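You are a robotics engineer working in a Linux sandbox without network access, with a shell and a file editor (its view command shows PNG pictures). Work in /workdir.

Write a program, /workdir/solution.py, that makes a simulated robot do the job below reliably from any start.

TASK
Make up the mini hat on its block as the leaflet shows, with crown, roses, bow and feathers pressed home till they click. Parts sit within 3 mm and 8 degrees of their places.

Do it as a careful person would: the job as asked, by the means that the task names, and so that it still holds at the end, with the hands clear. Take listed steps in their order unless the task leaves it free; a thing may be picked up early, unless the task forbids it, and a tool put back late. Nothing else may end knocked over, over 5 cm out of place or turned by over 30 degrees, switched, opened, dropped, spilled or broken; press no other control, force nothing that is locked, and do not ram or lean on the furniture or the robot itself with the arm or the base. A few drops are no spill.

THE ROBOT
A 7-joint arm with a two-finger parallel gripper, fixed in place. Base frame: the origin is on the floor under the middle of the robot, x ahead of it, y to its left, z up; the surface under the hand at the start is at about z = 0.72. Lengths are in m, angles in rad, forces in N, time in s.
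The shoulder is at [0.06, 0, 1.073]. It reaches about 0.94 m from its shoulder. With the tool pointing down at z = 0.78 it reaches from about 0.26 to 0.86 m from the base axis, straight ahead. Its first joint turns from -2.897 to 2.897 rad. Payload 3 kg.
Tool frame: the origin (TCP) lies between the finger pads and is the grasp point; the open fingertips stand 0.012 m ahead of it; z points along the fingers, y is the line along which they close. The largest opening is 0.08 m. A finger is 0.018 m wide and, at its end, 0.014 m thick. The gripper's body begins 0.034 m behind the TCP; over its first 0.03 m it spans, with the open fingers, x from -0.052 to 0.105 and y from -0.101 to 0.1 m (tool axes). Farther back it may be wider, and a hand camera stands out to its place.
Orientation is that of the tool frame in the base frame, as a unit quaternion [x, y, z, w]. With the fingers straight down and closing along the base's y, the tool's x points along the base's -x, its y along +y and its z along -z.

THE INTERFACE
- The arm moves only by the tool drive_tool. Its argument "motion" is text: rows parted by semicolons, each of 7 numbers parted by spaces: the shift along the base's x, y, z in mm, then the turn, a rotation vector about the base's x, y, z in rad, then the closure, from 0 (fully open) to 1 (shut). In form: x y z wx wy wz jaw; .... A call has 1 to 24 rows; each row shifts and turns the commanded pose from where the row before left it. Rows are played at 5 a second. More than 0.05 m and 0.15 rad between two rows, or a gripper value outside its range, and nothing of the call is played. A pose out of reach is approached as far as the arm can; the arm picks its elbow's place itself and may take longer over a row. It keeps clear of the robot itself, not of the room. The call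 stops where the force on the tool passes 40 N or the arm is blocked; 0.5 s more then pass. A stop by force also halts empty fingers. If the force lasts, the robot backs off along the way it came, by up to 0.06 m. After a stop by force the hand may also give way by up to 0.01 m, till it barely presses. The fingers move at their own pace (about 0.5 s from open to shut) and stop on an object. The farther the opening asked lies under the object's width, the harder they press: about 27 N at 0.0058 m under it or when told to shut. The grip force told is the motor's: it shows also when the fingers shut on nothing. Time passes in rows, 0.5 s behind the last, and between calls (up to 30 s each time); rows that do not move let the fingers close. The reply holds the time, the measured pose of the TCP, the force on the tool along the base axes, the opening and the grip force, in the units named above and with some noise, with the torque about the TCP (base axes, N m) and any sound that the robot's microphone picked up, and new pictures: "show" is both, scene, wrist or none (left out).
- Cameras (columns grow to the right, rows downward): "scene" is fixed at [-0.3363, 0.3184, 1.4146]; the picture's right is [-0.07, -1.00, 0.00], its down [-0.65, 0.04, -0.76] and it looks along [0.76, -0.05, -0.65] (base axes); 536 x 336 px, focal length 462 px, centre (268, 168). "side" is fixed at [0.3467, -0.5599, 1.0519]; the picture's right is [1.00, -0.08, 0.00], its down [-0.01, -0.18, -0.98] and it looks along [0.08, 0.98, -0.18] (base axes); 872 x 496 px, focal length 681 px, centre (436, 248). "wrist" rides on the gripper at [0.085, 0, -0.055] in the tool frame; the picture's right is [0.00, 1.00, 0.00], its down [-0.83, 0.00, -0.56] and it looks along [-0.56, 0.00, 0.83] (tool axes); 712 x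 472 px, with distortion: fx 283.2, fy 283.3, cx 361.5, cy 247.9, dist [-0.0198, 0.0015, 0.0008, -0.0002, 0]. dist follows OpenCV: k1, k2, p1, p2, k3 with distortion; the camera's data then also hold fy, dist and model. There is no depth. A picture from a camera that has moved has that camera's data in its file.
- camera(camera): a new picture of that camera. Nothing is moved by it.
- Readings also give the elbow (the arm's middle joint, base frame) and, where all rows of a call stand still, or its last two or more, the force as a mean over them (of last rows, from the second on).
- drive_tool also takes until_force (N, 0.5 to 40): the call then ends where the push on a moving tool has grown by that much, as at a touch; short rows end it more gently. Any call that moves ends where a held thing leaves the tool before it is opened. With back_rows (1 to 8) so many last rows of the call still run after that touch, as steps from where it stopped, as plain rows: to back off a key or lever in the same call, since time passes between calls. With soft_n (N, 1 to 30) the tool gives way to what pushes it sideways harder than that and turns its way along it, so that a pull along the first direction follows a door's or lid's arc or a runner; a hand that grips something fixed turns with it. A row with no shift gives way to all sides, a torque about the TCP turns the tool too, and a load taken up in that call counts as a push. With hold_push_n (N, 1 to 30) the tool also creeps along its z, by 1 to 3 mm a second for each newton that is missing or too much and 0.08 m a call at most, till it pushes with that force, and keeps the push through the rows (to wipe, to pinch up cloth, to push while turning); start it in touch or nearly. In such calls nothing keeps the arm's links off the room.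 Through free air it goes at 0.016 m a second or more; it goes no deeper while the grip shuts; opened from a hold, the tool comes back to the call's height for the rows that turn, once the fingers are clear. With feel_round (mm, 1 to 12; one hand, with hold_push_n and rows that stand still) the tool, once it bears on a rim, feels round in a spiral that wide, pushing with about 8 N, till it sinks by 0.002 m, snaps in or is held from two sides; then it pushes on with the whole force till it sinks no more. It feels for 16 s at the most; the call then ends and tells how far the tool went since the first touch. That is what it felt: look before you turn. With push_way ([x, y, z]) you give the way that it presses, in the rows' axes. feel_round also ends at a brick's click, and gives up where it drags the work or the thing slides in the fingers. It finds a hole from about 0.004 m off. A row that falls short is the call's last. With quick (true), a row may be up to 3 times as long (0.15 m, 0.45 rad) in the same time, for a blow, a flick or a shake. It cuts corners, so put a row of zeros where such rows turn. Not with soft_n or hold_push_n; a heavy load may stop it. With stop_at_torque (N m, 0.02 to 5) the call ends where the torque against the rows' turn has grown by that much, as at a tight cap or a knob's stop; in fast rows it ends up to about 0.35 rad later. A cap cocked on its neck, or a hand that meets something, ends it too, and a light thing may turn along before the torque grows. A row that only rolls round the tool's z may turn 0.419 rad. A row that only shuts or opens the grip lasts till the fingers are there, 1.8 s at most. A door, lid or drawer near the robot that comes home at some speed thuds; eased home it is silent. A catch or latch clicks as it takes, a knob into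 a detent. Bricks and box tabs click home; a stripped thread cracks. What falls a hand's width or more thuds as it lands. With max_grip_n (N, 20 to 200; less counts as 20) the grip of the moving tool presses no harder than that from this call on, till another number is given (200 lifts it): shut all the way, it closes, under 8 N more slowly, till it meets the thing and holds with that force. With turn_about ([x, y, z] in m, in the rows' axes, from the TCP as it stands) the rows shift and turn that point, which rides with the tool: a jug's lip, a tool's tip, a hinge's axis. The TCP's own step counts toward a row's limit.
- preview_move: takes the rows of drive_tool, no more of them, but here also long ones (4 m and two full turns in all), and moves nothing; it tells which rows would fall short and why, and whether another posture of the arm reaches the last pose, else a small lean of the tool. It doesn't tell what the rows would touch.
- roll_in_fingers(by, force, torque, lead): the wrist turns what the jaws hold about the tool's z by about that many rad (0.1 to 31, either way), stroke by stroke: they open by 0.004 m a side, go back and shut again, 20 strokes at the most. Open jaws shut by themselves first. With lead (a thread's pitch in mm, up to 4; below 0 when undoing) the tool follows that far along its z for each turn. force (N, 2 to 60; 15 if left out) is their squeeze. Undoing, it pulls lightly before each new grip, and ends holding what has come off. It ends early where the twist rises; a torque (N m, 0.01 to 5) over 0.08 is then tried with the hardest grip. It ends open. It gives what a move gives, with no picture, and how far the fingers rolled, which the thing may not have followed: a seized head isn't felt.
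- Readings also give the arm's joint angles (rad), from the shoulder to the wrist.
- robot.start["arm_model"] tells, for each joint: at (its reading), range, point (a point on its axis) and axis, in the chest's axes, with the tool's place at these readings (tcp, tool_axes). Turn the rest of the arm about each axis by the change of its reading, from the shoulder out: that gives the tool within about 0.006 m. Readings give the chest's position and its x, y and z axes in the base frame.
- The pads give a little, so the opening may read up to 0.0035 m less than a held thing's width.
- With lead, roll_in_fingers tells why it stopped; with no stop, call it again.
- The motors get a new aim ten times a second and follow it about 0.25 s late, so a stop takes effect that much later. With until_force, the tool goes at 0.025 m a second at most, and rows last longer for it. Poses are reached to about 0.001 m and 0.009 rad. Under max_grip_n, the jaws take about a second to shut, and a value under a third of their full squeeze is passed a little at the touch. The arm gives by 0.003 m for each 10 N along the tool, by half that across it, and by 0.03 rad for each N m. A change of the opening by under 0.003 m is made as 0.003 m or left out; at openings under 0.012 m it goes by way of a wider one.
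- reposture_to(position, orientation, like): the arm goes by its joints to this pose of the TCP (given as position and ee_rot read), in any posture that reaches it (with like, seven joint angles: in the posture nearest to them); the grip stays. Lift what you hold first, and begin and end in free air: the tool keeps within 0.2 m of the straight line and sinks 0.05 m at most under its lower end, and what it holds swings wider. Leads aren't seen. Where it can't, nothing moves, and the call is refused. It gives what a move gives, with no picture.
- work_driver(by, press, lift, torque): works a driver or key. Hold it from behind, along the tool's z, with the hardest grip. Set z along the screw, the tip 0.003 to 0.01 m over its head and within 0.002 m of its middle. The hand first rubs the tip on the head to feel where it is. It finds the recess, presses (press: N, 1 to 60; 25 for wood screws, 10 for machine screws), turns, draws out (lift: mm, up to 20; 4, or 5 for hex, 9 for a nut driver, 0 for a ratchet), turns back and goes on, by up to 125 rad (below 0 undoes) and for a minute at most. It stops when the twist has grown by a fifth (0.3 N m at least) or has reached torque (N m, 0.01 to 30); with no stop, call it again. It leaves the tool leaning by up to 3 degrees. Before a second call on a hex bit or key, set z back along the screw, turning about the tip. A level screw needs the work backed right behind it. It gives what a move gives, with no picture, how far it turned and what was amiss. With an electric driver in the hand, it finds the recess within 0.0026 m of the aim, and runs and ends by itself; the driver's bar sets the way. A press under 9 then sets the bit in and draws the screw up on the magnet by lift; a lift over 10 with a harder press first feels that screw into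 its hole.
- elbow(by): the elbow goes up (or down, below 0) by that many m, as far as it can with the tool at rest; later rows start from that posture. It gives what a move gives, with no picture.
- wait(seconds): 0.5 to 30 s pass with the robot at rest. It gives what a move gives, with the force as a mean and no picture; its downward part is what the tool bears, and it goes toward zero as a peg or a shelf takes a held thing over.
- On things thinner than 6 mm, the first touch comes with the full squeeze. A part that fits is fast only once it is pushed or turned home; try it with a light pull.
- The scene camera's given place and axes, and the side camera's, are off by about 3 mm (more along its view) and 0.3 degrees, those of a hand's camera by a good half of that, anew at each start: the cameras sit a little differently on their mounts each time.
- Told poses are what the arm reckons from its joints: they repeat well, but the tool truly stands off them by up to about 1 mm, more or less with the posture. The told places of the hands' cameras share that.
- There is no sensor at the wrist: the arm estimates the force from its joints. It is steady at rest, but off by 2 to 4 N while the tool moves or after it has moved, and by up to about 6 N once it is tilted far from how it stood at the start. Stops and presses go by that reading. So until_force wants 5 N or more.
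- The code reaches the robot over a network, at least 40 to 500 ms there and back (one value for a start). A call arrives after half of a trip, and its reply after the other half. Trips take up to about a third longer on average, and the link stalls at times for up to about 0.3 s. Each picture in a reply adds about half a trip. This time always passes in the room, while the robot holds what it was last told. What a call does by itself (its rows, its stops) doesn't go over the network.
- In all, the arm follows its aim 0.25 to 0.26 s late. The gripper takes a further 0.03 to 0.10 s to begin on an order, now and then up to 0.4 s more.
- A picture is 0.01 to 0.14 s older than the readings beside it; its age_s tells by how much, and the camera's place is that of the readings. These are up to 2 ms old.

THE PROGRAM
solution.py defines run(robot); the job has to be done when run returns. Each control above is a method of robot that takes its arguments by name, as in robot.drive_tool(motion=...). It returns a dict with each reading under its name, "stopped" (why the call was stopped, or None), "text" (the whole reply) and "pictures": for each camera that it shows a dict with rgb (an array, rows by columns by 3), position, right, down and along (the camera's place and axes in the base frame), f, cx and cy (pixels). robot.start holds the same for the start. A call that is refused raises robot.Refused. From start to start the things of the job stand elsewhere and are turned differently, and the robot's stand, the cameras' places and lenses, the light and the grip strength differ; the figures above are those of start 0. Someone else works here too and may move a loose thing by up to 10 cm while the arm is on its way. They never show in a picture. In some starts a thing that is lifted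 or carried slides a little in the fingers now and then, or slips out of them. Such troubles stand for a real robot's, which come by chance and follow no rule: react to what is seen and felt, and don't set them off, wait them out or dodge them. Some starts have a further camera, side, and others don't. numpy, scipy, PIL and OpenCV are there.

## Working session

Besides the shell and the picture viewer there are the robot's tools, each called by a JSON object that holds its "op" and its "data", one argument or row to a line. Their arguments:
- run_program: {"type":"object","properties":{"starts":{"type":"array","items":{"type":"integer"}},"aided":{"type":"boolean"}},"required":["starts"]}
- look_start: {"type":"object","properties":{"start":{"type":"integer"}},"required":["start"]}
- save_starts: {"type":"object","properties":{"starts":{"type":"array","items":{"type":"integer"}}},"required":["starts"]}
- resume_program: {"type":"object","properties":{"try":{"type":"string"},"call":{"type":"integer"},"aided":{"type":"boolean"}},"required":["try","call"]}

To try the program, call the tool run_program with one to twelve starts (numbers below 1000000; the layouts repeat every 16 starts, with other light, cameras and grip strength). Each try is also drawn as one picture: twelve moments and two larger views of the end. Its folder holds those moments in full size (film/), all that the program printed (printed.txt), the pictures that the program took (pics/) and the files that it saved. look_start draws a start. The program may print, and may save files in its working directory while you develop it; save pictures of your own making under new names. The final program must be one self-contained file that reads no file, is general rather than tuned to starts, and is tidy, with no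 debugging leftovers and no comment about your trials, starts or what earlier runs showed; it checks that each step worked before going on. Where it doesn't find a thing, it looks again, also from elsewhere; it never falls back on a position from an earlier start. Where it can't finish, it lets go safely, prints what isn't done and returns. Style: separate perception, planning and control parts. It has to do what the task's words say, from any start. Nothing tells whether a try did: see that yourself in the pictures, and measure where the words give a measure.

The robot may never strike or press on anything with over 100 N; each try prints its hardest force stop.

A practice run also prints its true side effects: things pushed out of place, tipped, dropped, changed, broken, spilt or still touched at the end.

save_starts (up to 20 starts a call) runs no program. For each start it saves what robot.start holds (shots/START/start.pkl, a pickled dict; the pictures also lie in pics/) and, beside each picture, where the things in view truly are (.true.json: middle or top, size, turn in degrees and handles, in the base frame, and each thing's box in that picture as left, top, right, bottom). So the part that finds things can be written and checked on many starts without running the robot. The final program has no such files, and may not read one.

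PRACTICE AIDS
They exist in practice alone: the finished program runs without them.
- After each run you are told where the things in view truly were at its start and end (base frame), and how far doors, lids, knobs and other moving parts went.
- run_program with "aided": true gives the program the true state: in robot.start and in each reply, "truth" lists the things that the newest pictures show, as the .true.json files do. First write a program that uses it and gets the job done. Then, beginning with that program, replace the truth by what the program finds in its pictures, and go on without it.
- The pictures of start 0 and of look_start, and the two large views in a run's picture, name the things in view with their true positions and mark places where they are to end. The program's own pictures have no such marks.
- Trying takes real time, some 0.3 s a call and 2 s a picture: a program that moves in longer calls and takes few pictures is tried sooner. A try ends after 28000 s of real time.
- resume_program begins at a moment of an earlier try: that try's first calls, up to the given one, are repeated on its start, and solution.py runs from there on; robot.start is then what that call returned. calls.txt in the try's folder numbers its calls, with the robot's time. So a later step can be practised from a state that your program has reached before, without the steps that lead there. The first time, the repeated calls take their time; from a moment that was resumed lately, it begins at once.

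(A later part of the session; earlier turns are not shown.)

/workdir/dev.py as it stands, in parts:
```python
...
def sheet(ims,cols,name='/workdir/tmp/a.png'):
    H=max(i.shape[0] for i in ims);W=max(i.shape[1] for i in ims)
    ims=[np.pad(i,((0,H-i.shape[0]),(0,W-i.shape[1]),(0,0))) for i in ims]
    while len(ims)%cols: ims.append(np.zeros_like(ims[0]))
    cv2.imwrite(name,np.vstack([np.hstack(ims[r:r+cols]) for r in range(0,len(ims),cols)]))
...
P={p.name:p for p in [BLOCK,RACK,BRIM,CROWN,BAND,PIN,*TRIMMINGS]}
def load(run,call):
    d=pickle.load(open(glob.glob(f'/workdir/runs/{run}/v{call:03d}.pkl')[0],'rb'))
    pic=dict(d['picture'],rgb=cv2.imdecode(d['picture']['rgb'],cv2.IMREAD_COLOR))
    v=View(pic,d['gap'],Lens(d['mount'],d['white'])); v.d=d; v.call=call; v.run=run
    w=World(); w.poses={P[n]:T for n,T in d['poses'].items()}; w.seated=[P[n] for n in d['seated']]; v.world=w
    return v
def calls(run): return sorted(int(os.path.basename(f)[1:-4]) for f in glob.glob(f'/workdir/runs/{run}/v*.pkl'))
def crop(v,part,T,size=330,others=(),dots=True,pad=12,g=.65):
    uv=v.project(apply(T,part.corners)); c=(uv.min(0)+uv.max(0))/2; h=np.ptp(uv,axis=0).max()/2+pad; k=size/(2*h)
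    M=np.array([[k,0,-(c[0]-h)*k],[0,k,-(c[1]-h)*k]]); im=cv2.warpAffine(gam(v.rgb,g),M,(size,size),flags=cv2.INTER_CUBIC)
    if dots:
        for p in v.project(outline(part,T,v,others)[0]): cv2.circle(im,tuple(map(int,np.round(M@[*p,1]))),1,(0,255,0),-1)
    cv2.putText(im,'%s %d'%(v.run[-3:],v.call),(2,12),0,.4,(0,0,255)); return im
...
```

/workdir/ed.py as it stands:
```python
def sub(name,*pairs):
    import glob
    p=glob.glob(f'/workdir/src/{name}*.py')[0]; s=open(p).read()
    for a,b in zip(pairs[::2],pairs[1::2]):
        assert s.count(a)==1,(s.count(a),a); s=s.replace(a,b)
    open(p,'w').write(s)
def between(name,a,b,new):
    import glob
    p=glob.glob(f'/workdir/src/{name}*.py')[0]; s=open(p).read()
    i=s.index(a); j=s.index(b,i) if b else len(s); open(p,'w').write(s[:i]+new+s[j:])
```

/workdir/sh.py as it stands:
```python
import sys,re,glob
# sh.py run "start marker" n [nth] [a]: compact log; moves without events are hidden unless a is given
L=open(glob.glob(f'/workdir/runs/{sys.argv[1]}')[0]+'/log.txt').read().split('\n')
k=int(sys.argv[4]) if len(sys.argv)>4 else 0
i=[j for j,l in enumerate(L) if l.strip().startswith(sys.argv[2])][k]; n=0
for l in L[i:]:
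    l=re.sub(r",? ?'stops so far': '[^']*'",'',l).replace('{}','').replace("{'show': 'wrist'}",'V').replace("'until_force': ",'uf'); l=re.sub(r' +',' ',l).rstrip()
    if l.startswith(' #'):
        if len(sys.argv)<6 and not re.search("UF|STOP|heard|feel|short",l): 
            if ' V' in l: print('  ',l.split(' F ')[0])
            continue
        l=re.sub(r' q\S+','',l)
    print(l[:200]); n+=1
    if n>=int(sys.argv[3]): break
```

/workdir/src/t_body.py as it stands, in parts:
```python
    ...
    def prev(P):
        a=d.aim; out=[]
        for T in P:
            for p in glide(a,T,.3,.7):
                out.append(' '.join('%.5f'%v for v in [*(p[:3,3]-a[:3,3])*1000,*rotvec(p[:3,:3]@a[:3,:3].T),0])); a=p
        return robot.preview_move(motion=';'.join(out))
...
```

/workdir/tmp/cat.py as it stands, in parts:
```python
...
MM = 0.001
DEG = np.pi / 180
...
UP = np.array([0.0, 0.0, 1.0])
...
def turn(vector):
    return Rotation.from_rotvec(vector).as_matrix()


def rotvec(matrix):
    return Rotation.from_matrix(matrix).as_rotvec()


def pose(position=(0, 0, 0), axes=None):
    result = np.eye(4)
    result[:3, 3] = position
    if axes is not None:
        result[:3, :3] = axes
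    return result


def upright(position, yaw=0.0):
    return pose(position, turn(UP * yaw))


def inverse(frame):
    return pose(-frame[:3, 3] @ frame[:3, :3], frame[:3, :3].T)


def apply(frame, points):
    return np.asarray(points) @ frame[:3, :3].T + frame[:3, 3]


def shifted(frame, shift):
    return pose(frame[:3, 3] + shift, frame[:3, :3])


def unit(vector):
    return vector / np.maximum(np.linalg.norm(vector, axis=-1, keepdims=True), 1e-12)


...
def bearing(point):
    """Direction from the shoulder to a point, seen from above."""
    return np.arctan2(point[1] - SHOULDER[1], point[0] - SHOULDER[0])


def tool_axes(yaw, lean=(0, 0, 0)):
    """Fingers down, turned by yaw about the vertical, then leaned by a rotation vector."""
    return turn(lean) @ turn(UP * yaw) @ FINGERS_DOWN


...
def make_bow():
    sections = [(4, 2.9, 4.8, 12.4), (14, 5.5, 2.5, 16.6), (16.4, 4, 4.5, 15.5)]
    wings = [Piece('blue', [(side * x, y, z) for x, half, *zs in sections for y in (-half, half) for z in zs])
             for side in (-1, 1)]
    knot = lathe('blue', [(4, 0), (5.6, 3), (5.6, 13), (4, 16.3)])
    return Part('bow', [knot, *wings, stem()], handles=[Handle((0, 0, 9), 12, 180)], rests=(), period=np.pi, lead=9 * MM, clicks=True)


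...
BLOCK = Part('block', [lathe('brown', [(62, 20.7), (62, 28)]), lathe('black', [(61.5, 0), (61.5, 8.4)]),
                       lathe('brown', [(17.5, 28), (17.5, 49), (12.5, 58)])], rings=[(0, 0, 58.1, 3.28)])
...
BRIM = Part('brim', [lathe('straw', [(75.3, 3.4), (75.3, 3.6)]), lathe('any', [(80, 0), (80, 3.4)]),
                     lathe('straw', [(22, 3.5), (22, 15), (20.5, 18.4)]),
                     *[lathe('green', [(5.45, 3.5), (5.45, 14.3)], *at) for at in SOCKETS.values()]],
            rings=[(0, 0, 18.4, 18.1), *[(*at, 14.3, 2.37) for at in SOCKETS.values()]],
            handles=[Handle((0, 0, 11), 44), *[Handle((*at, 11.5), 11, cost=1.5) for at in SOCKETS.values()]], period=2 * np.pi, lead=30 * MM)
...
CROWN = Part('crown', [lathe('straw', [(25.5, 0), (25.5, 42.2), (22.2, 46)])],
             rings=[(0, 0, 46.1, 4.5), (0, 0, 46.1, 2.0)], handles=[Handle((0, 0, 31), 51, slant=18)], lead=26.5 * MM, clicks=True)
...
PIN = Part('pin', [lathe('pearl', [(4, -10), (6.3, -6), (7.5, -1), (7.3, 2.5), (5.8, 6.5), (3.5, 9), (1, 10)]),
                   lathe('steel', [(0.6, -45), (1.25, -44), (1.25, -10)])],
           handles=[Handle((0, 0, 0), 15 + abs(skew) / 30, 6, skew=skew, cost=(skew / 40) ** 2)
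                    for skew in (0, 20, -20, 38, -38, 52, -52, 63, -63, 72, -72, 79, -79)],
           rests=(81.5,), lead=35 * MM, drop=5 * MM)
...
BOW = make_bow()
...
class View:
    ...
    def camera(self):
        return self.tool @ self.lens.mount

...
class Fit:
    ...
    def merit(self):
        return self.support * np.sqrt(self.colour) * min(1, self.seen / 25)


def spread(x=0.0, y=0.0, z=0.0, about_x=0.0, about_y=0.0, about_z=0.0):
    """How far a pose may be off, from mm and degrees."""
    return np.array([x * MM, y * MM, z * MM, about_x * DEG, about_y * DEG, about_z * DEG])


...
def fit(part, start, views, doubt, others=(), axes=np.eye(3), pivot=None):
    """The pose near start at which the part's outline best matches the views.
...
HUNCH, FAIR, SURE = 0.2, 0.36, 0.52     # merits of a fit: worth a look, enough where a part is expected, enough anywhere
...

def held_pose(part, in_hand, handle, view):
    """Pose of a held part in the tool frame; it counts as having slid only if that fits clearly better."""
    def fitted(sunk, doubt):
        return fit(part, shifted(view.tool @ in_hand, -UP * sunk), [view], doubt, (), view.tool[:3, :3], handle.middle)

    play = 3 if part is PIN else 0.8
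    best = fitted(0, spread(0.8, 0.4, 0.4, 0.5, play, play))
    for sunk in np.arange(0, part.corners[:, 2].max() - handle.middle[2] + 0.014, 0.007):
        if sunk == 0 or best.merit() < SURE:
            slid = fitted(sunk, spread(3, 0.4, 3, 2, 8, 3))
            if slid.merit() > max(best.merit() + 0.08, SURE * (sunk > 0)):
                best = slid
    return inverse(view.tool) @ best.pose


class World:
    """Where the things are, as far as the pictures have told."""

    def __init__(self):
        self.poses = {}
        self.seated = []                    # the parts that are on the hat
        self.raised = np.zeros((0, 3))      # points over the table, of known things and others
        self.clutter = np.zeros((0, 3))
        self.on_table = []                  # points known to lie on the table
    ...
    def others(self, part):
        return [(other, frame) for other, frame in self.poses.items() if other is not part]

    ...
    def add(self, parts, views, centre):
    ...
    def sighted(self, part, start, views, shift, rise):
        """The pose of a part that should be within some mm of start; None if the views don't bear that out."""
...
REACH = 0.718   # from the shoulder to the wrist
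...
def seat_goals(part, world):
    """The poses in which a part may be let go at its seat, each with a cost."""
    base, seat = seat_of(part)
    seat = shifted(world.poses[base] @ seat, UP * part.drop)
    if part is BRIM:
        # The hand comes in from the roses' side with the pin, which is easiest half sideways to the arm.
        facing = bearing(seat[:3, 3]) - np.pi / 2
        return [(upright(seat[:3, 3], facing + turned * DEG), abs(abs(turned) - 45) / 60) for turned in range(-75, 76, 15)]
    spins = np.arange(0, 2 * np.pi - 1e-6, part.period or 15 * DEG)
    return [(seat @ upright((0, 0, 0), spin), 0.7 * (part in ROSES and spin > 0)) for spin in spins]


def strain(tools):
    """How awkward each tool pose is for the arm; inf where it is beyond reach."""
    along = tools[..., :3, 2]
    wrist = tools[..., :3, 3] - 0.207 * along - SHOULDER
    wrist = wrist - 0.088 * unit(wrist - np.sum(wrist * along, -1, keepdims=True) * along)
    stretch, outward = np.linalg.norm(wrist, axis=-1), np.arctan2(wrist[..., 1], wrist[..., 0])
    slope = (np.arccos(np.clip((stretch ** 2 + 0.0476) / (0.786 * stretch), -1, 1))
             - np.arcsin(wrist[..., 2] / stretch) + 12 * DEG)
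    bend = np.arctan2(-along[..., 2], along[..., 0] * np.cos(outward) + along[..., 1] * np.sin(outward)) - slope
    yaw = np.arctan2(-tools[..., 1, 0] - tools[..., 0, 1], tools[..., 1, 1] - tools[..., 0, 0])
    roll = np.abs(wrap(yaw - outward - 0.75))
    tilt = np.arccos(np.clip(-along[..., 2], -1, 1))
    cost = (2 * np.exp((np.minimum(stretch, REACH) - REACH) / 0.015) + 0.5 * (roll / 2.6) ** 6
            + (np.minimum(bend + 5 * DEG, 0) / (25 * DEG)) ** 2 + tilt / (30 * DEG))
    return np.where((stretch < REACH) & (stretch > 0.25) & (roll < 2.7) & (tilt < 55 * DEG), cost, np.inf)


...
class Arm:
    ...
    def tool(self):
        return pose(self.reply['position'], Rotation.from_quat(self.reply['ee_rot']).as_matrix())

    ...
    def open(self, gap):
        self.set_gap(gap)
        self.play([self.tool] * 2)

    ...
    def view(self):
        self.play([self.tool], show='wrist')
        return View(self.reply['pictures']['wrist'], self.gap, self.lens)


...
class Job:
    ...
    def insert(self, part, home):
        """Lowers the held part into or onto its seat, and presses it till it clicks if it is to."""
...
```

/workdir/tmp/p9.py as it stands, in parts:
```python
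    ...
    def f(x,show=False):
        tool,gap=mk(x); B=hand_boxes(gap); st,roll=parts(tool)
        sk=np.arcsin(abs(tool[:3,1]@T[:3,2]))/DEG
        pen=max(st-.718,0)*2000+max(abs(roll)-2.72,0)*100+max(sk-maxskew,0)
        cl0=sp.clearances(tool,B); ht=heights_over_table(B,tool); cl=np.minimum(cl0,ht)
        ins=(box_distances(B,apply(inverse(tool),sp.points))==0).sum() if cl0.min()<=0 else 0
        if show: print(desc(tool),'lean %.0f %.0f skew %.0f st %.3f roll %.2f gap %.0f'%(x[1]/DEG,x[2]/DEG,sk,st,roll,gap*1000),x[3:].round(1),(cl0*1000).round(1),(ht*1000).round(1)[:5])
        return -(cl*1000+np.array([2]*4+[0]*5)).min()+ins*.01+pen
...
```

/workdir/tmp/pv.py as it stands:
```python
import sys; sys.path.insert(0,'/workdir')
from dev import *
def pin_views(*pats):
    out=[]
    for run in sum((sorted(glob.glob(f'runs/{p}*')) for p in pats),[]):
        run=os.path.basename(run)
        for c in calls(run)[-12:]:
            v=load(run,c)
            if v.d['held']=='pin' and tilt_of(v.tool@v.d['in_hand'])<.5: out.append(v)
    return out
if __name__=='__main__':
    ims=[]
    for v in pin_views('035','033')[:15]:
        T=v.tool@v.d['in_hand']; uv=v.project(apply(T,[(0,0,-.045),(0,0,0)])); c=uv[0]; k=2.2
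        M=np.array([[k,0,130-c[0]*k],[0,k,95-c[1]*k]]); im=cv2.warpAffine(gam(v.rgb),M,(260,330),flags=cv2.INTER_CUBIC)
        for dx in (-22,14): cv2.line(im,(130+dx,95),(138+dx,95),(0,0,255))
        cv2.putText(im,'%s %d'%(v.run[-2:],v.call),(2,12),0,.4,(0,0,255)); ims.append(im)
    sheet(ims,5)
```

```bash
cd /workdir && python - <<'E'
from ed import *
sub('50','''        # The hand comes in from the roses' side with the pin, which is easiest half sideways to the arm.
        facing = bearing(seat[:3, 3]) - np.pi / 2
        return [(upright(seat[:3, 3], facing + turned * DEG), abs(abs(turned) - 45) / 60) for turned in range(-75, 76, 15)]
''','''        # The brim is turned so that the hand can later lean in from the roses' side with the pin.
        yaws = bearing(seat[:3, 3]) + np.arange(-75, 106, 15) * DEG
        costs = strain(np.array([pose(seat[:3, 3] + UP * 0.1, tool_axes(yaw) @ turn((0, -45 * DEG, 0))) for yaw in yaws]))
        costs = np.minimum(costs - costs.min(), 5)
        return [(upright(seat[:3, 3], yaw - np.pi / 2), cost) for yaw, cost in zip(yaws, costs)]
''','''    cost = (2 * np.exp((np.minimum(stretch, REACH) - REACH) / 0.015) + 0.5 * (roll / 2.6) ** 6
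            + (np.minimum(bend + 5 * DEG, 0) / (25 * DEG)) ** 2 + tilt / (30 * DEG))
''','''    cost = (2 * np.exp((np.minimum(stretch, REACH) - REACH) / 0.015) + 2 * np.exp((0.25 - stretch) / 0.03)
            + 0.5 * (roll / 2.6) ** 6 + (np.minimum(bend + 5 * DEG, 0) / (25 * DEG)) ** 2 + tilt / (30 * DEG))
''')
between('40','def held_pose(','class World:','''def held_pose(part, in_hand, handle, view):
    """Pose of a held part in the tool frame; it counts as having slid down only if that fits clearly better."""
    def fitted(sunk, doubt, axes):
        return fit(part, shifted(start, -UP * sunk), [view], doubt, (), axes, handle.middle)

    start, closing = view.tool @ in_hand, view.tool[:3, 1]
    level = unit(np.cross(closing, UP))
    downhill = np.c_[level, closing, np.cross(level, closing)]
    plainness = np.linalg.norm(np.cross(UP, unit(apply(start, handle.middle) - view.camera[:3, 3])))
    best = fitted(0, spread(0.8, 0.4, 0.4, 0.5, 0.7, 3 if part is PIN else 1), view.tool[:3, :3])
    for sunk in np.arange(0, part.corners[:, 2].max() - handle.middle[2] + 0.014, 0.007):
        if sunk == 0 or best.merit() < SURE:
            slid = fitted(sunk, spread(0.6, 0.4, 3 * plainness ** 2 + 0.3, 2, 8, 3), downhill)
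            if slid.merit() > max(best.merit() + 0.08, SURE * (sunk > 0)):
                best = slid
    return inverse(view.tool) @ best.pose


''')
E
cat > tmp/hp.py <<'E'
import sys; sys.path.insert(0,'/workdir')
import dev
from dev import *
import glob,os
NAMES = dict(brim='brim', crown='crown', band='band', pin='hatpin', bow='bow')
fits=[]; f0=dev.fit
def f1(*a,**k):
    r=f0(*a,**k); fits.append(r); return r
dev.fit=f1
n=0
for run in sum((sorted(glob.glob(f'runs/{p}*')) for p in sys.argv[1:]),[]):
    run=os.path.basename(run); prev=None
    for c in calls(run):
        v=load(run,c)
        if v.d['held']:
            part=P[v.d['held']]; h=part.handles[v.d['handle']]; t=time.time(); fits.clear()
            H=prev[1] if prev and prev[0] is part else v.d['in_hand']
            r=held_pose(part,H,h,v); d=(apply(r,h.middle)-apply(H,h.middle))*1000; n+=1; prev=(part,r)
            ro=rotvec(r[:3,:3]@H[:3,:3].T)/DEG
            cc=apply(v.tool@r,part.middle); L=[t for t in v.d['truth'] or [] if NAMES.get(part.name,part.name.split()[-1]) in t['name']]
            e=min((cc-t['centre'] for t in L),key=np.linalg.norm)*1000 if L else np.zeros(3)
            if np.abs(d).max()>1.5 or np.abs(ro[1])>2 or abs(e[2])>1.5: print(run,c,part.name,'d',d.round(1),'r',ro.round(1),'err',e.round(1),*['%.2f'%f.merit() for f in fits])
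        else: prev=None
print(n)
E
python tmp/hp.py 035 033 026 021 2>&1 | sed 's/  */ /g'; python - <<'E'
from dev import *
for r in (.35,.38,.42,.48,.55,.65,.72):
    w=World(); w.poses[BLOCK]=upright([.06+r,0,.72]); print(r,np.array([c for g,c in seat_goals(BRIM,w)]).round(1))
E
```

```text
035_start48 199 bow d [ 0. -0.1 0.1] r [-0.4 -2.5 1.4] err [ 0.8 1.8 -0.7] 0.55 0.66
035_start55 243 yellow rose d [ 0.2 0.1 -0.3] r [ 0.6 -2.3 0.1] err [-0.8 -0.3 -0. ] 0.58 0.69
035_start55 271 bow d [-0.1 0. -0.6] r [-0. -2.6 0.2] err [ 0.3 0.1 -0.1] 0.51 0.75
035_start55 471 pin d [0.3 0.3 0.1] r [-0. 0. -0.] err [-0.4 1.8 2.3] 0.57 0.54
035_start57 263 pin d [1.3 0.2 0.5] r [-0. -0. 1.] err [-1.1 -2.3 2.4] 0.32 0.37 0.42 0.26 0.20
035_start60 404 pin d [-0.2 -0. -0.3] r [-0.8 4.2 0.8] err [ 0.8 -0.8 0.9] 0.58 0.70
035_start61 176 yellow rose d [0.1 0. 0.8] r [ 0.8 -4. 0.2] err [-0.9 0.6 -0.4] 0.51 0.65
035_start61 287 pin d [0.3 0. 0.5] r [-0.8 2.1 0.8] err [-0.4 -1.5 -0.1] 0.54 0.65
033_start36 192 bow d [-0.1 0.5 0.7] r [-0.3 -4. -1.8] err [-0.6 -0.5 -0.9] 0.63 0.82
033_start37 231 bow d [ 0. -0. 0.1] r [-0.1 -2.8 0.2] err [-0.1 -0.1 -0.7] 0.56 0.78
033_start42 75 brim d [0.1 0.1 4.2] r [-0.3 -0.5 2.9] err [ 0.4 -0.4 0.4] 0.21 0.53
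033_start42 257 pin d [0.6 0.2 0.3] r [-0.1 -0.1 2.4] err [ 7.8 4.3 -4.3] 0.42 0.48 0.34 0.30 0.19
033_start46 96 crown d [ 7. -0.1 22.3] r [-0.2 -0.1 0.2] err [-0.1 -0.3 0.8] 0.18 0.23 0.30 0.40 0.90
033_start47 202 bow d [ 0. 0. -0.4] r [-0.2 -3. 0.3] err [-0.4 -1.1 0.7] 0.53 0.77
026_start23 318 bow d [-0. -0. 0.2] r [-0. -2.9 0. ] err [-1.1 0.6 -0.2] 0.52 0.80
026_start24 232 bow d [-0.1 -0.1 -0.7] r [-0.1 -3.8 -0.3] err [0. 0.1 0.4] 0.80 0.89
026_start29 581 pin d [0.2 0.2 2.5] r [ -1.6 -10.4 4.1] err [ 7.2 4.9 -4.7] 0.14 0.33 0.36 0.32 0.25
021_start0 71 brim d [0.2 0. 3.7] r [-0.3 0.5 0.1] err [ 0.5 -1.1 0. ] 0.20 0.56
021_start0 199 bow d [-0.1 -0. -1. ] r [-0. -2.2 -0.2] err [ 0.9 -1.4 0.3] 0.50 0.72
021_start2 121 red rose d [-0.3 -0. -1.6] r [-3.1 -0.4 -0.1] err [ 0.5 -1.2 0.7] 0.38 0.56
021_start3 180 bow d [-0.1 -0.5 0.1] r [ 0.3 -3. 1.6] err [-0.2 2.2 -0.5] 0.60 0.83
439
0.35 [1.5 5.  5.  5.  5.  5.  5.  5.  5.  5.  1.1 0.3 0. ]
0.38 [0.8 1.7 5.  5.  5.  5.  5.  5.  5.  1.5 0.5 0.1 0. ]
0.42 [0.4 0.6 1.8 3.9 5.  5.  5.  3.9 1.8 0.4 0.1 0.  0. ]
0.48 [0.3 0.2 0.7 1.8 2.9 3.3 2.9 1.8 0.6 0.1 0.  0.  0. ]
0.55 [0.2 0.1 0.3 1.  1.7 2.  1.7 1.  0.2 0.  0.  0.  0. ]
0.65 [0.2 0.1 0.  0.3 0.7 0.9 0.7 0.3 0.  0.  0.  0.  0. ]
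0.72 [0.2 0.1 0.  0.1 0.3 0.4 0.3 0.1 0.  0.  0.  0.  0.3]
```

```bash
cd /workdir && for r in runs/033* runs/035* runs/026*; do echo -n "${r:5} "; grep -E "^  held bow|find_hole|> insert bow|> mount left" $r/log.txt | awk '/held bow/{printf "%s ", $NF} /insert bow/{f=1} /find_hole/&&f{printf "%s %s %s", $2,$3,$4; f=0} END{print ""}'; done; python - <<'E'
from dev import *
ims=[]
for run,c in (('035_start55',271),('033_start36',192),('033_start47',202),('035_start48',199)):
    v=load(run,c); T=v.tool@v.d['in_hand']; ims.append(crop(v,BOW,T,320,pad=20))
sheet(ims,4)
E
```

```text
033_start36 t0 t2 [-0.2 0.8 -0.
033_start37 t0 t2 [-0.6 0.2 -0.
033_start42 t0 t0 [ 1.1 0.5
033_start43 t0 t1 [ 0.4 0.5
033_start46 t0 t2 [ 0.3 -0.1
033_start47 t0 t3 [ 0.3 -0.4
035_start48 t3 t3 [ 1. -1.6
035_start50 t0 t1 [-0.1 0.5 -0.
035_start55 t0 t3 [ 0.7 -0.
035_start57 t3 t1 [ 0.4 -0.2
035_start60 t0 t3 [ 0.1 0.2
035_start61 t0 t0 [ 0.5 0.1
026_start18 t0 t1 [-0.1 -0.2 -0.
026_start20 
026_start23 t0 t3 [-0.1 -0.1 -0.
026_start24 t0 t1 [-0.2 0.2 -0.
026_start26 
026_start29 t0 t0 [ 0.2 0.2
```

View /workdir/tmp/a.png

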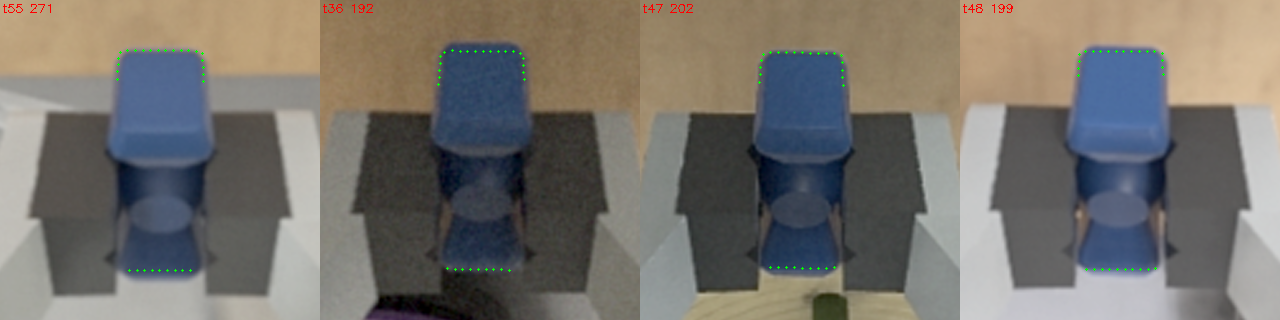

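```bash
cd /workdir && python - <<'E'
from ed import *
sub('10','(16.4, 4, 4.5, 15.5)','(16.6, 4, 4.1, 16.1)')
sub('40','best.merit() + 0.08, SURE','best.merit() + 0.15, SURE')
E
python tmp/hp.py 035 033 026 021 2>&1 | sed 's/  */ /g'; python sh.py 035_start55 "!! pin: the hat" 1 >/dev/null; grep -n -B22 -A12 "!! pin: the hat" runs/035_start55/log.txt | grep -v "^[0-9]*-   #" | cut -c1-220; echo; grep -B40 -A22 "!! brim: the hat" runs/035_start60/log.txt | grep -v "^   #" | cut -c1-200
```

```text
035_start55 471 pin d [0.3 0.3 0.1] r [-0. 0. -0.] err [-0.4 1.8 2.3] 0.57 0.54
035_start57 263 pin d [1.3 0.2 0.5] r [-0. -0. 1.] err [-1.1 -2.3 2.4] 0.32 0.37 0.42 0.26 0.20
033_start42 75 brim d [0.1 0.1 4.2] r [-0.3 -0.5 2.9] err [ 0.4 -0.4 0.4] 0.21 0.53
033_start42 257 pin d [0.6 0.2 0.3] r [-0.1 -0.1 2.4] err [ 7.8 4.3 -4.3] 0.42 0.48 0.34 0.30 0.19
033_start46 96 crown d [ 7. -0.1 22.3] r [-0.2 -0.1 0.2] err [-0.1 -0.3 0.8] 0.18 0.23 0.30 0.40 0.90
026_start29 581 pin d [0.2 0.2 2.5] r [ -1.6 -10.4 4.1] err [ 7.2 4.9 -4.7] 0.14 0.33 0.36 0.32 0.25
021_start0 71 brim d [0.2 0. 3.7] r [-0.3 0.5 0.1] err [ 0.5 -1.1 0. ] 0.20 0.56
021_start2 121 red rose d [-0.3 -0. -1.6] r [-3.1 -0.4 -0.1] err [ 0.5 -1.2 0.7] 0.38 0.56
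439
541-  search rack [589.8 240.0 720.0 y-23.9 t0.0] m0.83 (4.9s)
553-  confirm rack False [588.0 240.3 720.1 y-23.8 t0.0] m0.42(s0.45 c0.86 n334) err(-1.0 0.3 0.1) true y-24 t0 (0.3s)
554-  search pin [415.9 243.6 727.7 y-39.9 t81.5] m0.46 (5.0s)
560-  search pin [416.0 244.8 727.7 y-39.0 t81.5] m0.70 (1.0s)
561:!! pin: the hat has been moved
562-> mount pin
563-  plan pin cost 4.6 h[0. 0. 0.] grip [-4.  0.  8.] at [416.9 244.0 736.8 y-73 l37] to [379.8 385.7 815.4 y63 l45] (0.7s)
564-> take pin
568-  confirm pin True [416.8 244.6 727.7 y-38.2 t81.5] m0.66(s0.68 c0.94 n78) err(0.2 0.3 0.1) true y55 t82 (0.1s)

  search pin [646.1 332.0 727.7 y69.6 t81.5] m0.56 (1.8s)
> mount brim
  plan brim cost 4.3 h[-22. -47.  12.] grip [ 0. -0.  8.] at [527.1 674.8 739.3 y-3 l12] to [448.0 415.0 767.3 y17 l12] (0.3s)
> take brim
  confirm brim True [556.5 719.5 719.9 y-7.8 t0.0] m0.54(s0.65 c0.71 n353) err(0.6 0.5 0.1) true y-7 t0 (0.1s)
  held brim m0.53(s0.66 c0.65 n205) d[ 0.1 -0.1  0.1] r[0.2 0.4 0.5]; m0.55(s0.66 c0.69 n205) d[ 0.3 -0.  -0.3] r[0.3 0.6 0.7]; err(0.1 0.2 0.3) true y-8 t0
> line_up brim
  held brim m0.54(s0.64 c0.73 n205) d[-0. -0. -0.] r[0.  0.2 0. ]; m0.54(s0.65 c0.69 n204) d[-0.4  0.1  0.5] r[-0.2 -0.1  0. ]; err(0.9 -0.3 -0.1) true y4 t0
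  confirm block False [468.4 466.0 720.0 y0.0 t0.0] m0.43(s0.47 c0.83 n100) err(0.4 1.0 -0.0) true y-92 t0 (0.1s)
> set_down
> release
> find block
  search block [467.9 465.3 720.0 y0.0 t0.0] m0.50 (0.5s)
!! brim: the hat has been moved
> mount brim
> withdraw
  plan brim cost 4.3 h[-22. -47.  12.] grip [ 0. -0.  8.] at [526.8 674.5 739.7 y-3 l12] to [448.4 415.3 767.3 y17 l12] (0.4s)
> take brim
  confirm brim True [555.5 719.8 720.2 y-8.0 t0.1] m0.52(s0.63 c0.69 n355) err(0.5 -0.2 0.4) true y-8 t0 (0.2s)
  held brim m0.45(s0.55 c0.66 n204) d[-1.2  0.1  1.1] r[-0.4  0.2 -0. ]; m0.09(s0.20 c0.20 n271) d[ 3.1  0.  13.6] r[ 0.3  0.1 -0.6]; err(0.8 0.2 -0.5) true y-7 t0
> line_up brim
```

```bash
cd /workdir && sed -n '440,561p' runs/035_start55/log.txt | grep -v "^   #" | cut -c1-200; echo; sed -n '/!! brim: the hat/,$p' runs/035_start60/log.txt | grep -E "confirm (block|rack|pin)|search|!!|plan (brim|pin)|> (stage|find)| STOP|rack" | cut -c1-200; grep -E "^   #" runs/035_start60/log.txt | awk '{gsub(/[][,]/," "); for(i=1;i<=NF;i++) if($i=="F"){f=sqrt($(i+1)^2+$(i+2)^2); if(f>5) print $0}}' | cut -c1-130
```

```text
  find_hole [-0.3 -0.7 -0. ] (0.0s)
> release
  confirm_seated right feather True [414.0 429.1 763.8 y7.8 t0.0] off [ 0.  -1.   0.8] m0.34(s0.54 c0.38 n101) err(0.2 -0.9 1.0) true y8 t0 (0.1s)
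> mount pin
> withdraw
  plan pin cost 4.5 h[0. 0. 0.] grip [-4.  0.  8.] at [416.9 243.7 737.0 y-69 l36] to [379.8 385.7 815.4 y63 l45] (0.5s)
> take pin
  confirm pin True [416.2 244.8 727.9 y-37.7 t81.4] m0.70(s0.72 c0.96 n79) err(-0.5 0.3 0.2) true y53 t82 (0.0s)
  held pin m0.57(s0.65 c0.76 n92) d[-0.2 -0.4 -0.1] r[-0.  -0.7  0.4]; m0.63(s0.70 c0.80 n89) d[-2.2 -0.5  0.6] r[-0.2 -4.2  0.4]; err(0.4 -0.1 0.0) true y53 t83
> line_up pin
  held pin m0.54(s0.67 c0.66 n91) d[0.5 0.3 0.1] r[-0.   1.5  1.3]; m0.56(s0.69 c0.65 n92) d[-0.1  0.2  0.5] r[-0.4  4.7  1. ]; err(0.2 1.0 0.8) true y-143 t2
  confirm crown False [375.6 399.0 752.3 y53.5 t0.5] m0.43(s0.46 c0.87 n84) err(-0.4 3.8 0.3) true y6 t0 (0.1s)
> set_down
> release
> find crown
  search crown [0.0 0.0 0.0 y0.0 t0.0] m0.00 (0.2s)
  search crown [0.0 0.0 0.0 y0.0 t0.0] m0.00 (0.2s)
  search crown [0.0 0.0 0.0 y0.0 t0.0] m0.00 (0.2s)
> survey
> withdraw
  search rack [589.8 240.0 720.0 y-23.9 t0.0] m0.83 (4.9s)
  confirm rack False [588.0 240.3 720.1 y-23.8 t0.0] m0.42(s0.45 c0.86 n334) err(-1.0 0.3 0.1) true y-24 t0 (0.3s)
  search pin [415.9 243.6 727.7 y-39.9 t81.5] m0.46 (5.0s)
  search pin [416.0 244.8 727.7 y-39.0 t81.5] m0.70 (1.0s)
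!! pin: the hat has been moved

!! brim: the hat has been moved
  plan brim cost 4.3 h[-22. -47.  12.] grip [ 0. -0.  8.] at [526.8 674.5 739.7 y-3 l12] to [448.4 415.3 767.3 y17 l12] (0.4s)
  confirm block True [468.4 466.3 720.0 y0.0 t0.0] m0.45(s0.49 c0.82 n101) err(0.4 1.3 0.0) true y-92 t0 (0.1s)
   #139 221s [449.3 414.5 767.0 y18 l13] F [-2.0, -1.8, 0.8] g8.9 q0.20  {'hold_push_n': 15, 'feel_round': 4, 'push_way': [0, 0, -1]} STOP stopped in row 3: it sank and bears again, or is held from tw
   #159 252s [468.2 465.8 781.9 y1 l18] F [-0.2, 1.0, -0.7] g49.7 q0.15  {'hold_push_n': 15, 'feel_round': 4, 'push_way': [0, 0, -1]} STOP stopped in row 3: it sank and bears again, or is held from tw
  plan pink rose cost 0.5 h[ 0.  0. 11.] grip [0. 0. 6.] at [461.5 243.2 781.0 y-49 l0] to [447.9 414.6 778.9 y47 l0] (1.0s)
  confirm pink rose True [461.4 243.5 764.0 y-107.8 t0.0] m0.45(s0.45 c0.98 n55) err(1.4 0.5 0.0) true y-107 t0 (0.1s)
> find yellow rose
  confirm rack True [479.2 225.6 720.1 y-113.8 t0.0] m0.64(s0.73 c0.76 n231) err(1.2 -0.4 0.1) true y-114 t0 (0.2s)
  search yellow rose [408.7 289.6 764.1 y-113.8 t0.0] m0.46 (0.4s)
> stage pin
  plan pin cost 6.9 h[0. 0. 0.] grip [ 0. -0.  8.] at [645.8 331.7 735.7 y2 l2] to [360.8 629.2 735.7 y78 l2] (1.1s)
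  confirm pin True [646.3 332.2 727.7 y68.9 t81.5] m0.58(s0.61 c0.89 n86) err(0.1 0.0 0.1) true y160 t82 (0.1s)
  confirm pin True [360.7 629.1 727.6 y177.2 t81.2] m0.75(s0.84 c0.79 n86) err(1.0 0.4 -0.1) true y-91 t82 (0.1s)
  plan pin cost 4.3 h[0. 0. 0.] grip [-5.  0.  8.] at [358.4 629.2 736.5 y113 l44] to [467.8 454.6 815.9 y47 l37] (0.8s)
  confirm pin True [359.9 629.4 727.6 y177.4 t81.2] m0.79(s0.80 c0.99 n76) err(0.2 0.7 -0.1) true y-91 t82 (0.1s)
!! The hat is made up.
```

```bash
cd /workdir && grep -E "confirm (brim|crown|block)|confirm_seated (crown|band|brim|pin)|hold_push" runs/035_start55/log.txt | cut -c1-150; grep -B3 "confirm crown" runs/035_start55/log.txt | grep show | cut -c1-20; python - <<'E'
from dev import *
ims=[]
run='035_start55'
cs=[c for c in calls(run) if load(run,c).d['held']=='pin']; print(cs)
for c in cs[1::2]:
    v=load(run,c); T=v.world.poses[CROWN]; ims.append(crop(v,CROWN,T,500,v.world.others(CROWN),pad=60))
sheet(ims,4)
E
```

```text
  confirm brim True [219.1 556.3 720.1 y54.1 t0.0] m0.53(s0.63 c0.71 n492) err(1.1 0.4 0.3) true y54 t0 (0.1s)
  confirm block True [377.4 397.7 720.1 y0.0 t0.0] m0.94(s0.95 c0.99 n27) err(0.4 -0.3 0.1) true y132 t0 (0.1s)
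  confirm_seated brim True [378.0 397.8 749.2 y5.9 t0.3] off [0.  0.  1.1] m0.52(s0.64 c0.67 n453) err(0.0 -1.3 1.4) true y6 t0 (0.2s)
  confirm crown True [489.8 536.4 720.5 y0.0 t0.0] m0.82(s0.82 c1.00 n116) err(0.8 -0.6 0.5) true y-49 t0 (0.1s)
  confirm brim True [377.7 398.3 748.2 y5.9 t0.3] m0.49(s0.61 c0.63 n417) err(-0.2 -0.7 0.4) true y6 t0 (0.2s)
  confirm_seated crown True [377.6 398.7 752.8 y51.0 t0.5] off [0.  0.  1.1] m0.72(s0.72 c0.99 n116) err(-0.4 -0.5 0.8) true y1 t0 (0.1s)
  confirm brim True [377.2 398.9 748.5 y6.1 t0.3] m0.53(s0.61 c0.74 n316) err(-0.8 -0.2 0.7) true y6 t0 (0.2s)
   #167 323s [377.7 392.8 766.8 y-47 l0] F [-2.8, -4.8, 12.2] g57.4 q-0.35  {'hold_push_n': 15, 'feel_round': 4, 'push_way': [0, 0, -1]}  {'the tool w
  confirm_seated band True [376.5 392.3 752.0 y-56.4 t0.2] off [-0.6 -6.5 -0.5] m0.49(s0.68 c0.53 n119) err(0.5 -0.6 -0.3) true y-149 t0 (0.2s)
  confirm brim True [377.1 393.6 748.5 y9.1 t0.3] m0.54(s0.65 c0.69 n264) err(0.1 -0.4 0.7) true y9 t0 (0.1s)
  confirm brim True [376.7 393.7 748.5 y9.1 t0.3] m0.55(s0.66 c0.68 n255) err(-0.3 -0.4 0.7) true y9 t0 (0.1s)
  confirm brim True [377.4 393.5 748.6 y8.3 t0.3] m0.55(s0.67 c0.66 n259) err(0.4 -0.5 0.8) true y9 t0 (0.1s)
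  confirm_seated pink rose False [362.5 341.7 765.6 y7.6 t0.5] off [ 0.1 -1.9  3. ] m0.58(s0.66 c0.79 n59) err(0.6 -2.3 3.6) true y28 t0 (0.1s)
  confirm_seated pink rose True [361.6 344.2 764.4 y8.4 t0.5] off [-0.8  0.5  1.8] m0.62(s0.68 c0.84 n88) err(-0.4 0.2 2.4) true y28 t0 (0.2s)
  confirm brim True [376.3 394.4 748.6 y8.4 t0.3] m0.55(s0.68 c0.65 n243) err(0.4 0.4 0.8) true y9 t0 (0.1s)
  confirm brim True [376.1 394.7 748.3 y8.4 t0.3] m0.53(s0.63 c0.69 n211) err(0.1 -0.3 0.5) true y8 t0 (0.1s)
  confirm brim True [375.6 394.0 748.4 y9.0 t0.3] m0.53(s0.64 c0.70 n200) err(0.6 -1.1 0.6) true y9 t0 (0.1s)
  confirm brim True [376.3 394.3 748.5 y8.4 t0.3] m0.49(s0.60 c0.67 n176) err(0.3 -0.7 0.7) true y9 t0 (0.2s)
  confirm crown False [375.6 399.0 752.3 y53.5 t0.5] m0.43(s0.46 c0.87 n84) err(-0.4 3.8 0.3) true y6 t0 (0.1s)
  confirm crown True [374.5 398.6 752.3 y53.5 t0.5] m0.45(s0.48 c0.87 n84) err(-1.5 3.4 0.3) true y6 t0 (0.1s)
  confirm_seated pin True [375.8 395.6 809.0 y128.3 t0.6] off [ 0.3 -0.4  0.1] m0.40(s0.68 c0.36 n49) err(-0.2 0.8 1.5) true y-126 t0 (0.1s)
   #111 209s [489.9 
   #354 616s [378.4 
   #471 803s [382.1 
[81, 349, 354, 467, 471]
```

View /workdir/tmp/a.png

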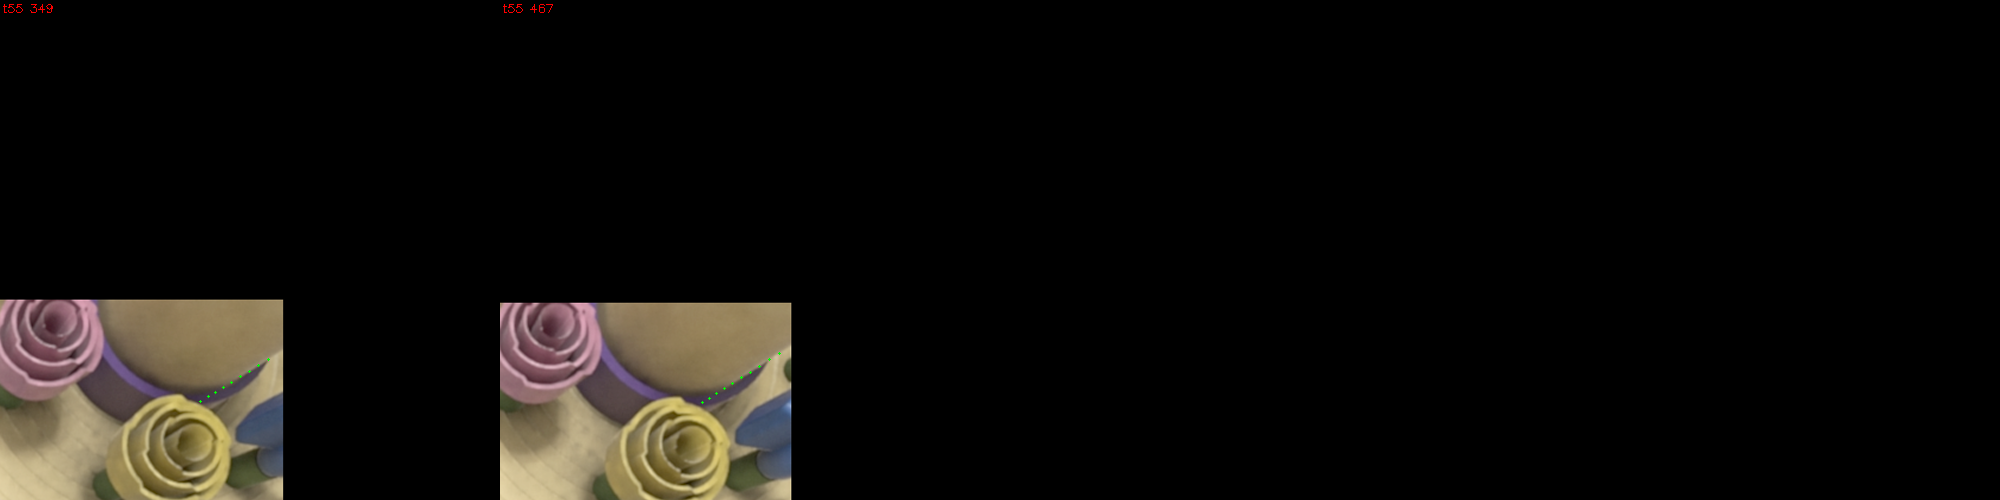

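```bash
cd /workdir && python sh.py 035_start55 "> line_up band" 16 0 a | cut -c1-330; python - <<'E'
from dev import *
ims=[]
run='035_start55'
for c in (354,471):
    v=load(run,c); T=v.world.poses[CROWN]; ims.append(crop(v,CROWN,T,450,v.world.others(CROWN),pad=40))
    for s in (2,6):
        f=fit(CROWN,T,[v],spread(s,s,.4),v.world.others(CROWN),pivot=CROWN.pieces[0].middle); print(c,T[:3,3]*1000,f.pose[:3,3]*1000,f.support,f.colour,f.seen)
sheet(ims,2)
E
grep -l hold_push runs/03[35]*/log.txt | wc -l; for r in runs/03[35]*; do awk -v r=$r '/> insert/{p=$3} /hold_push/{printf "%s:%s ", substr(r,6), p}' $r/log.txt; done
```

```text
> line_up band
 #161 293s [170.2 517.6 848.9 y72 l1] F [-0.7, 0.6, -0.8] g57.6
 #162 298s [377.8 398.0 849.1 y-46 l0] F [-1.7, -0.2, -0.4] g57.6
 #163 299s [377.9 398.7 828.2 y-45 l1] F [-0.5, 0.1, 0.0] g57.6
 #164 300s [377.9 398.6 827.9 y-45 l1] F [-0.6, 0.1, 0.0] g57.6 V
 held band m0.61(s0.71 c0.74 n268) d[-0.1 0. 0.1] r[ 0. -0.1 -0. ]; m0.62(s0.71 c0.75 n270) d[-0.2 0. 0.1] r[ 0. -0.2 0.4]; err(0.4 0.1 0.4) true y-147 t0
 confirm brim True [377.2 398.9 748.5 y6.1 t0.3] m0.53(s0.61 c0.74 n316) err(-0.8 -0.2 0.7) true y6 t0 (0.2s)
> insert band
 #165 301s [377.7 398.7 819.4 y-45 l1] F [-1.2, 0.1, 0.6] g57.6
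 #166 303s [377.8 399.5 808.8 y-46 l1] F [-0.1, -0.1, 0.1] g57.6 {uf7} UF
 #167 323s [377.7 392.8 766.8 y-47 l0] F [-2.8, -4.8, 12.2] g57.4 {'hold_push_n': 15, 'feel_round': 4, 'push_way': [0, 0, -1]} {'the tool went since the first touch': [-0.0001, -0.0064, -0.0006]}
> release
 #168 325s [377.7 393.4 766.5 y-47 l0] F [-1.7, 0.5, 0.2] g64.3
 #169 326s [376.7 393.7 812.9 y-48 l0] F [0.3, 0.0, 0.0] g64.3
 #170 327s [377.8 393.5 816.3 y-47 l0] F [-0.1, -0.2, -0.3] g64.3
 #171 328s [377.8 393.5 816.3 y-47 l0] F [0.1, -0.1, -0.2] g64.3 V
354 [376.25 394.3  751.99] [375.74 396.9  752.86] 0.4841483088701408 0.8036053130929792 87
354 [376.25 394.3  751.99] [375.6  398.88 752.28] 0.4581107907822119 0.8536804885888782 85
471 [376.25 394.3  751.99] [375.43 396.5  752.86] 0.5381637043251649 0.8240437158469945 86
471 [376.25 394.3  751.99] [374.47 398.72 752.27] 0.4867506716805754 0.8758823529411767 84
5
033_start43:band 033_start47:band 035_start48:crown 035_start55:band 035_start60:brim 035_start60:crown 035_start60:band 
```

View /workdir/tmp/a.png

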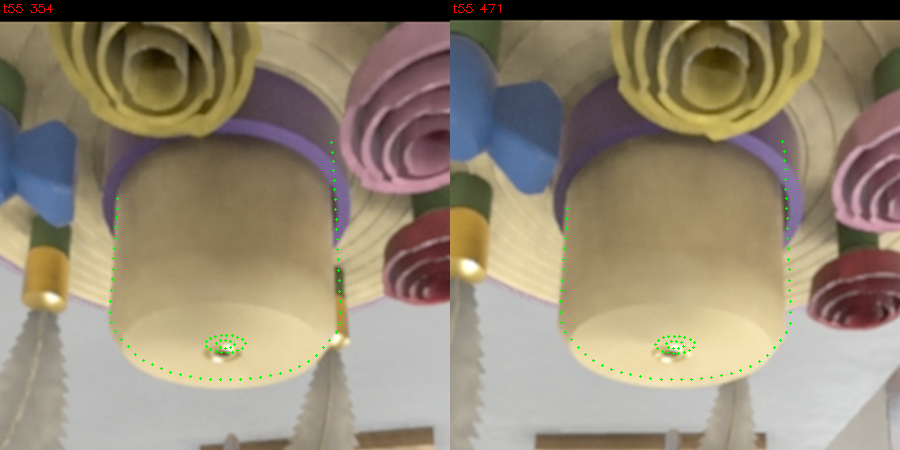

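```bash
cd /workdir && cat > tmp/pc.py <<'E'
import sys,re; sys.path.insert(0,'/workdir'); sys.path.insert(0,'/workdir/tmp')
from pv import *
rows=[]; seen=set()
for v in pin_views('035','033','026')[::-1]:
    if v.run in seen or v.run=='035_start48': continue
    seen.add(v.run)
    L=open(f'runs/{v.run}/log.txt').read(); sh=np.array(re.findall(r'find_hole \[(.*?)\]',L)[-1].split(),float)*MM
    w=v.world; T=w.poses[CROWN]; old=w.sighted(CROWN,T,[v],2,.4); hole=old[:3,3]+sh
    a=unit(v.tool[:3,0]*(1,1,0)); b=np.cross(UP,a); r=[]; s=''
    for name,shift,rise in (('prior',0,0),('old',2,.4),('a',1,1),('b',1.3,.8),('c',2,1.5),('d',.7,1.5)):
        f=fit(CROWN,T,[v],spread(shift,shift,rise),w.others(CROWN),pivot=CROWN.pieces[0].middle) if shift else Fit(T)
        e=(f.pose[:3,3]-hole)*1000; r.append((e@a,e@b,f.support)); s+=' | %4.1f %4.1f z%4.1f s%.2f'%(e@a,e@b,(f.pose-T)[2,3]*1000,f.support) if name in('prior','old','a','d') else ''
    print(v.run[-2:],s); rows.append(r)
rows=np.array(rows); print('mean',rows.mean(0).T,'rms',np.sqrt((rows**2).mean(0)).T[:2],sep='\n')
E
python tmp/pc.py
```

```text
29  | -2.0 -0.6 z 0.0 s0.00 | -2.3 -0.1 z 0.6 s0.79 | -1.7 -0.1 z 1.1 s0.87 | -1.7 -0.1 z 1.1 s0.87
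24  | -0.9  0.2 z 0.0 s0.00 | -0.7 -0.2 z 0.2 s0.87 | -0.6 -0.1 z 0.3 s0.88 | -0.6 -0.1 z 0.2 s0.88
23  | -0.1 -0.2 z 0.0 s0.00 |  0.4  0.0 z 0.3 s0.83 |  0.5  0.0 z 0.5 s0.85 |  0.4  0.0 z 0.5 s0.85
18  |  0.2 -1.3 z 0.0 s0.00 |  0.2  0.1 z 0.3 s0.85 |  0.4  0.1 z 0.4 s0.86 |  0.3  0.0 z 0.4 s0.85
47  |  0.1 -0.0 z 0.0 s0.00 |  0.1  0.1 z 0.4 s0.83 |  0.5  0.1 z 0.7 s0.86 |  0.5  0.1 z 0.7 s0.86
46  | -1.0 -0.1 z 0.0 s0.00 | -1.0  0.2 z 0.6 s0.86 | -0.6  0.2 z 0.9 s0.91 | -0.6  0.2 z 0.8 s0.91
43  | -0.7 -1.5 z 0.0 s0.00 | -1.0  0.0 z 0.3 s0.70 |  0.1 -0.2 z 0.8 s0.77 | -0.2 -0.3 z 0.8 s0.76
42  |  0.0  0.4 z 0.0 s0.00 | -0.9  0.8 z 0.4 s0.82 | -0.4  0.8 z 0.8 s0.84 | -0.2  0.7 z 0.9 s0.84
37  | -0.2 -0.3 z 0.0 s0.00 | -0.2 -0.1 z 0.3 s0.89 |  0.0 -0.1 z 0.4 s0.89 |  0.0 -0.1 z 0.4 s0.90
36  | -1.6 -0.5 z 0.0 s0.00 | -1.8 -0.6 z 0.5 s0.79 | -1.1 -0.6 z 1.1 s0.88 | -1.2 -0.6 z 1.1 s0.88
61  | -1.3  0.5 z 0.0 s0.00 | -0.8  0.4 z 0.4 s0.79 | -0.6  0.4 z 0.7 s0.82 | -0.8  0.4 z 0.6 s0.81
60  |  1.7  0.1 z 0.0 s0.00 |  0.2 -0.1 z 0.5 s0.71 |  1.2 -0.1 z 1.1 s0.77 |  1.4 -0.1 z 1.2 s0.77
57  | -1.2 -1.4 z 0.0 s0.00 | -1.4 -1.1 z 0.4 s0.78 | -0.9 -1.2 z 0.7 s0.80 | -1.0 -1.2 z 0.7 s0.80
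55  |  2.2 -0.6 z 0.0 s0.00 |  0.0  0.2 z 0.9 s0.54 |  1.0  0.2 z 1.7 s0.78 |  1.5  0.1 z 1.9 s0.74
50  | -1.7 -0.8 z 0.0 s0.00 | -1.4  0.8 z 0.2 s0.65 | -0.1  0.2 z 0.9 s0.75 | -1.4 -0.1 z 0.3 s0.58
mean
[[-0.44 -0.7  -0.15 -0.17  0.03 -0.24]
 [-0.41  0.03 -0.04 -0.03 -0.04 -0.07]
 [ 0.    0.78  0.83  0.84  0.85  0.82]]
rms
[[1.24 1.05 0.79 0.77 0.76 0.94]
 [0.73 0.46 0.42 0.42 0.42 0.42]]
```

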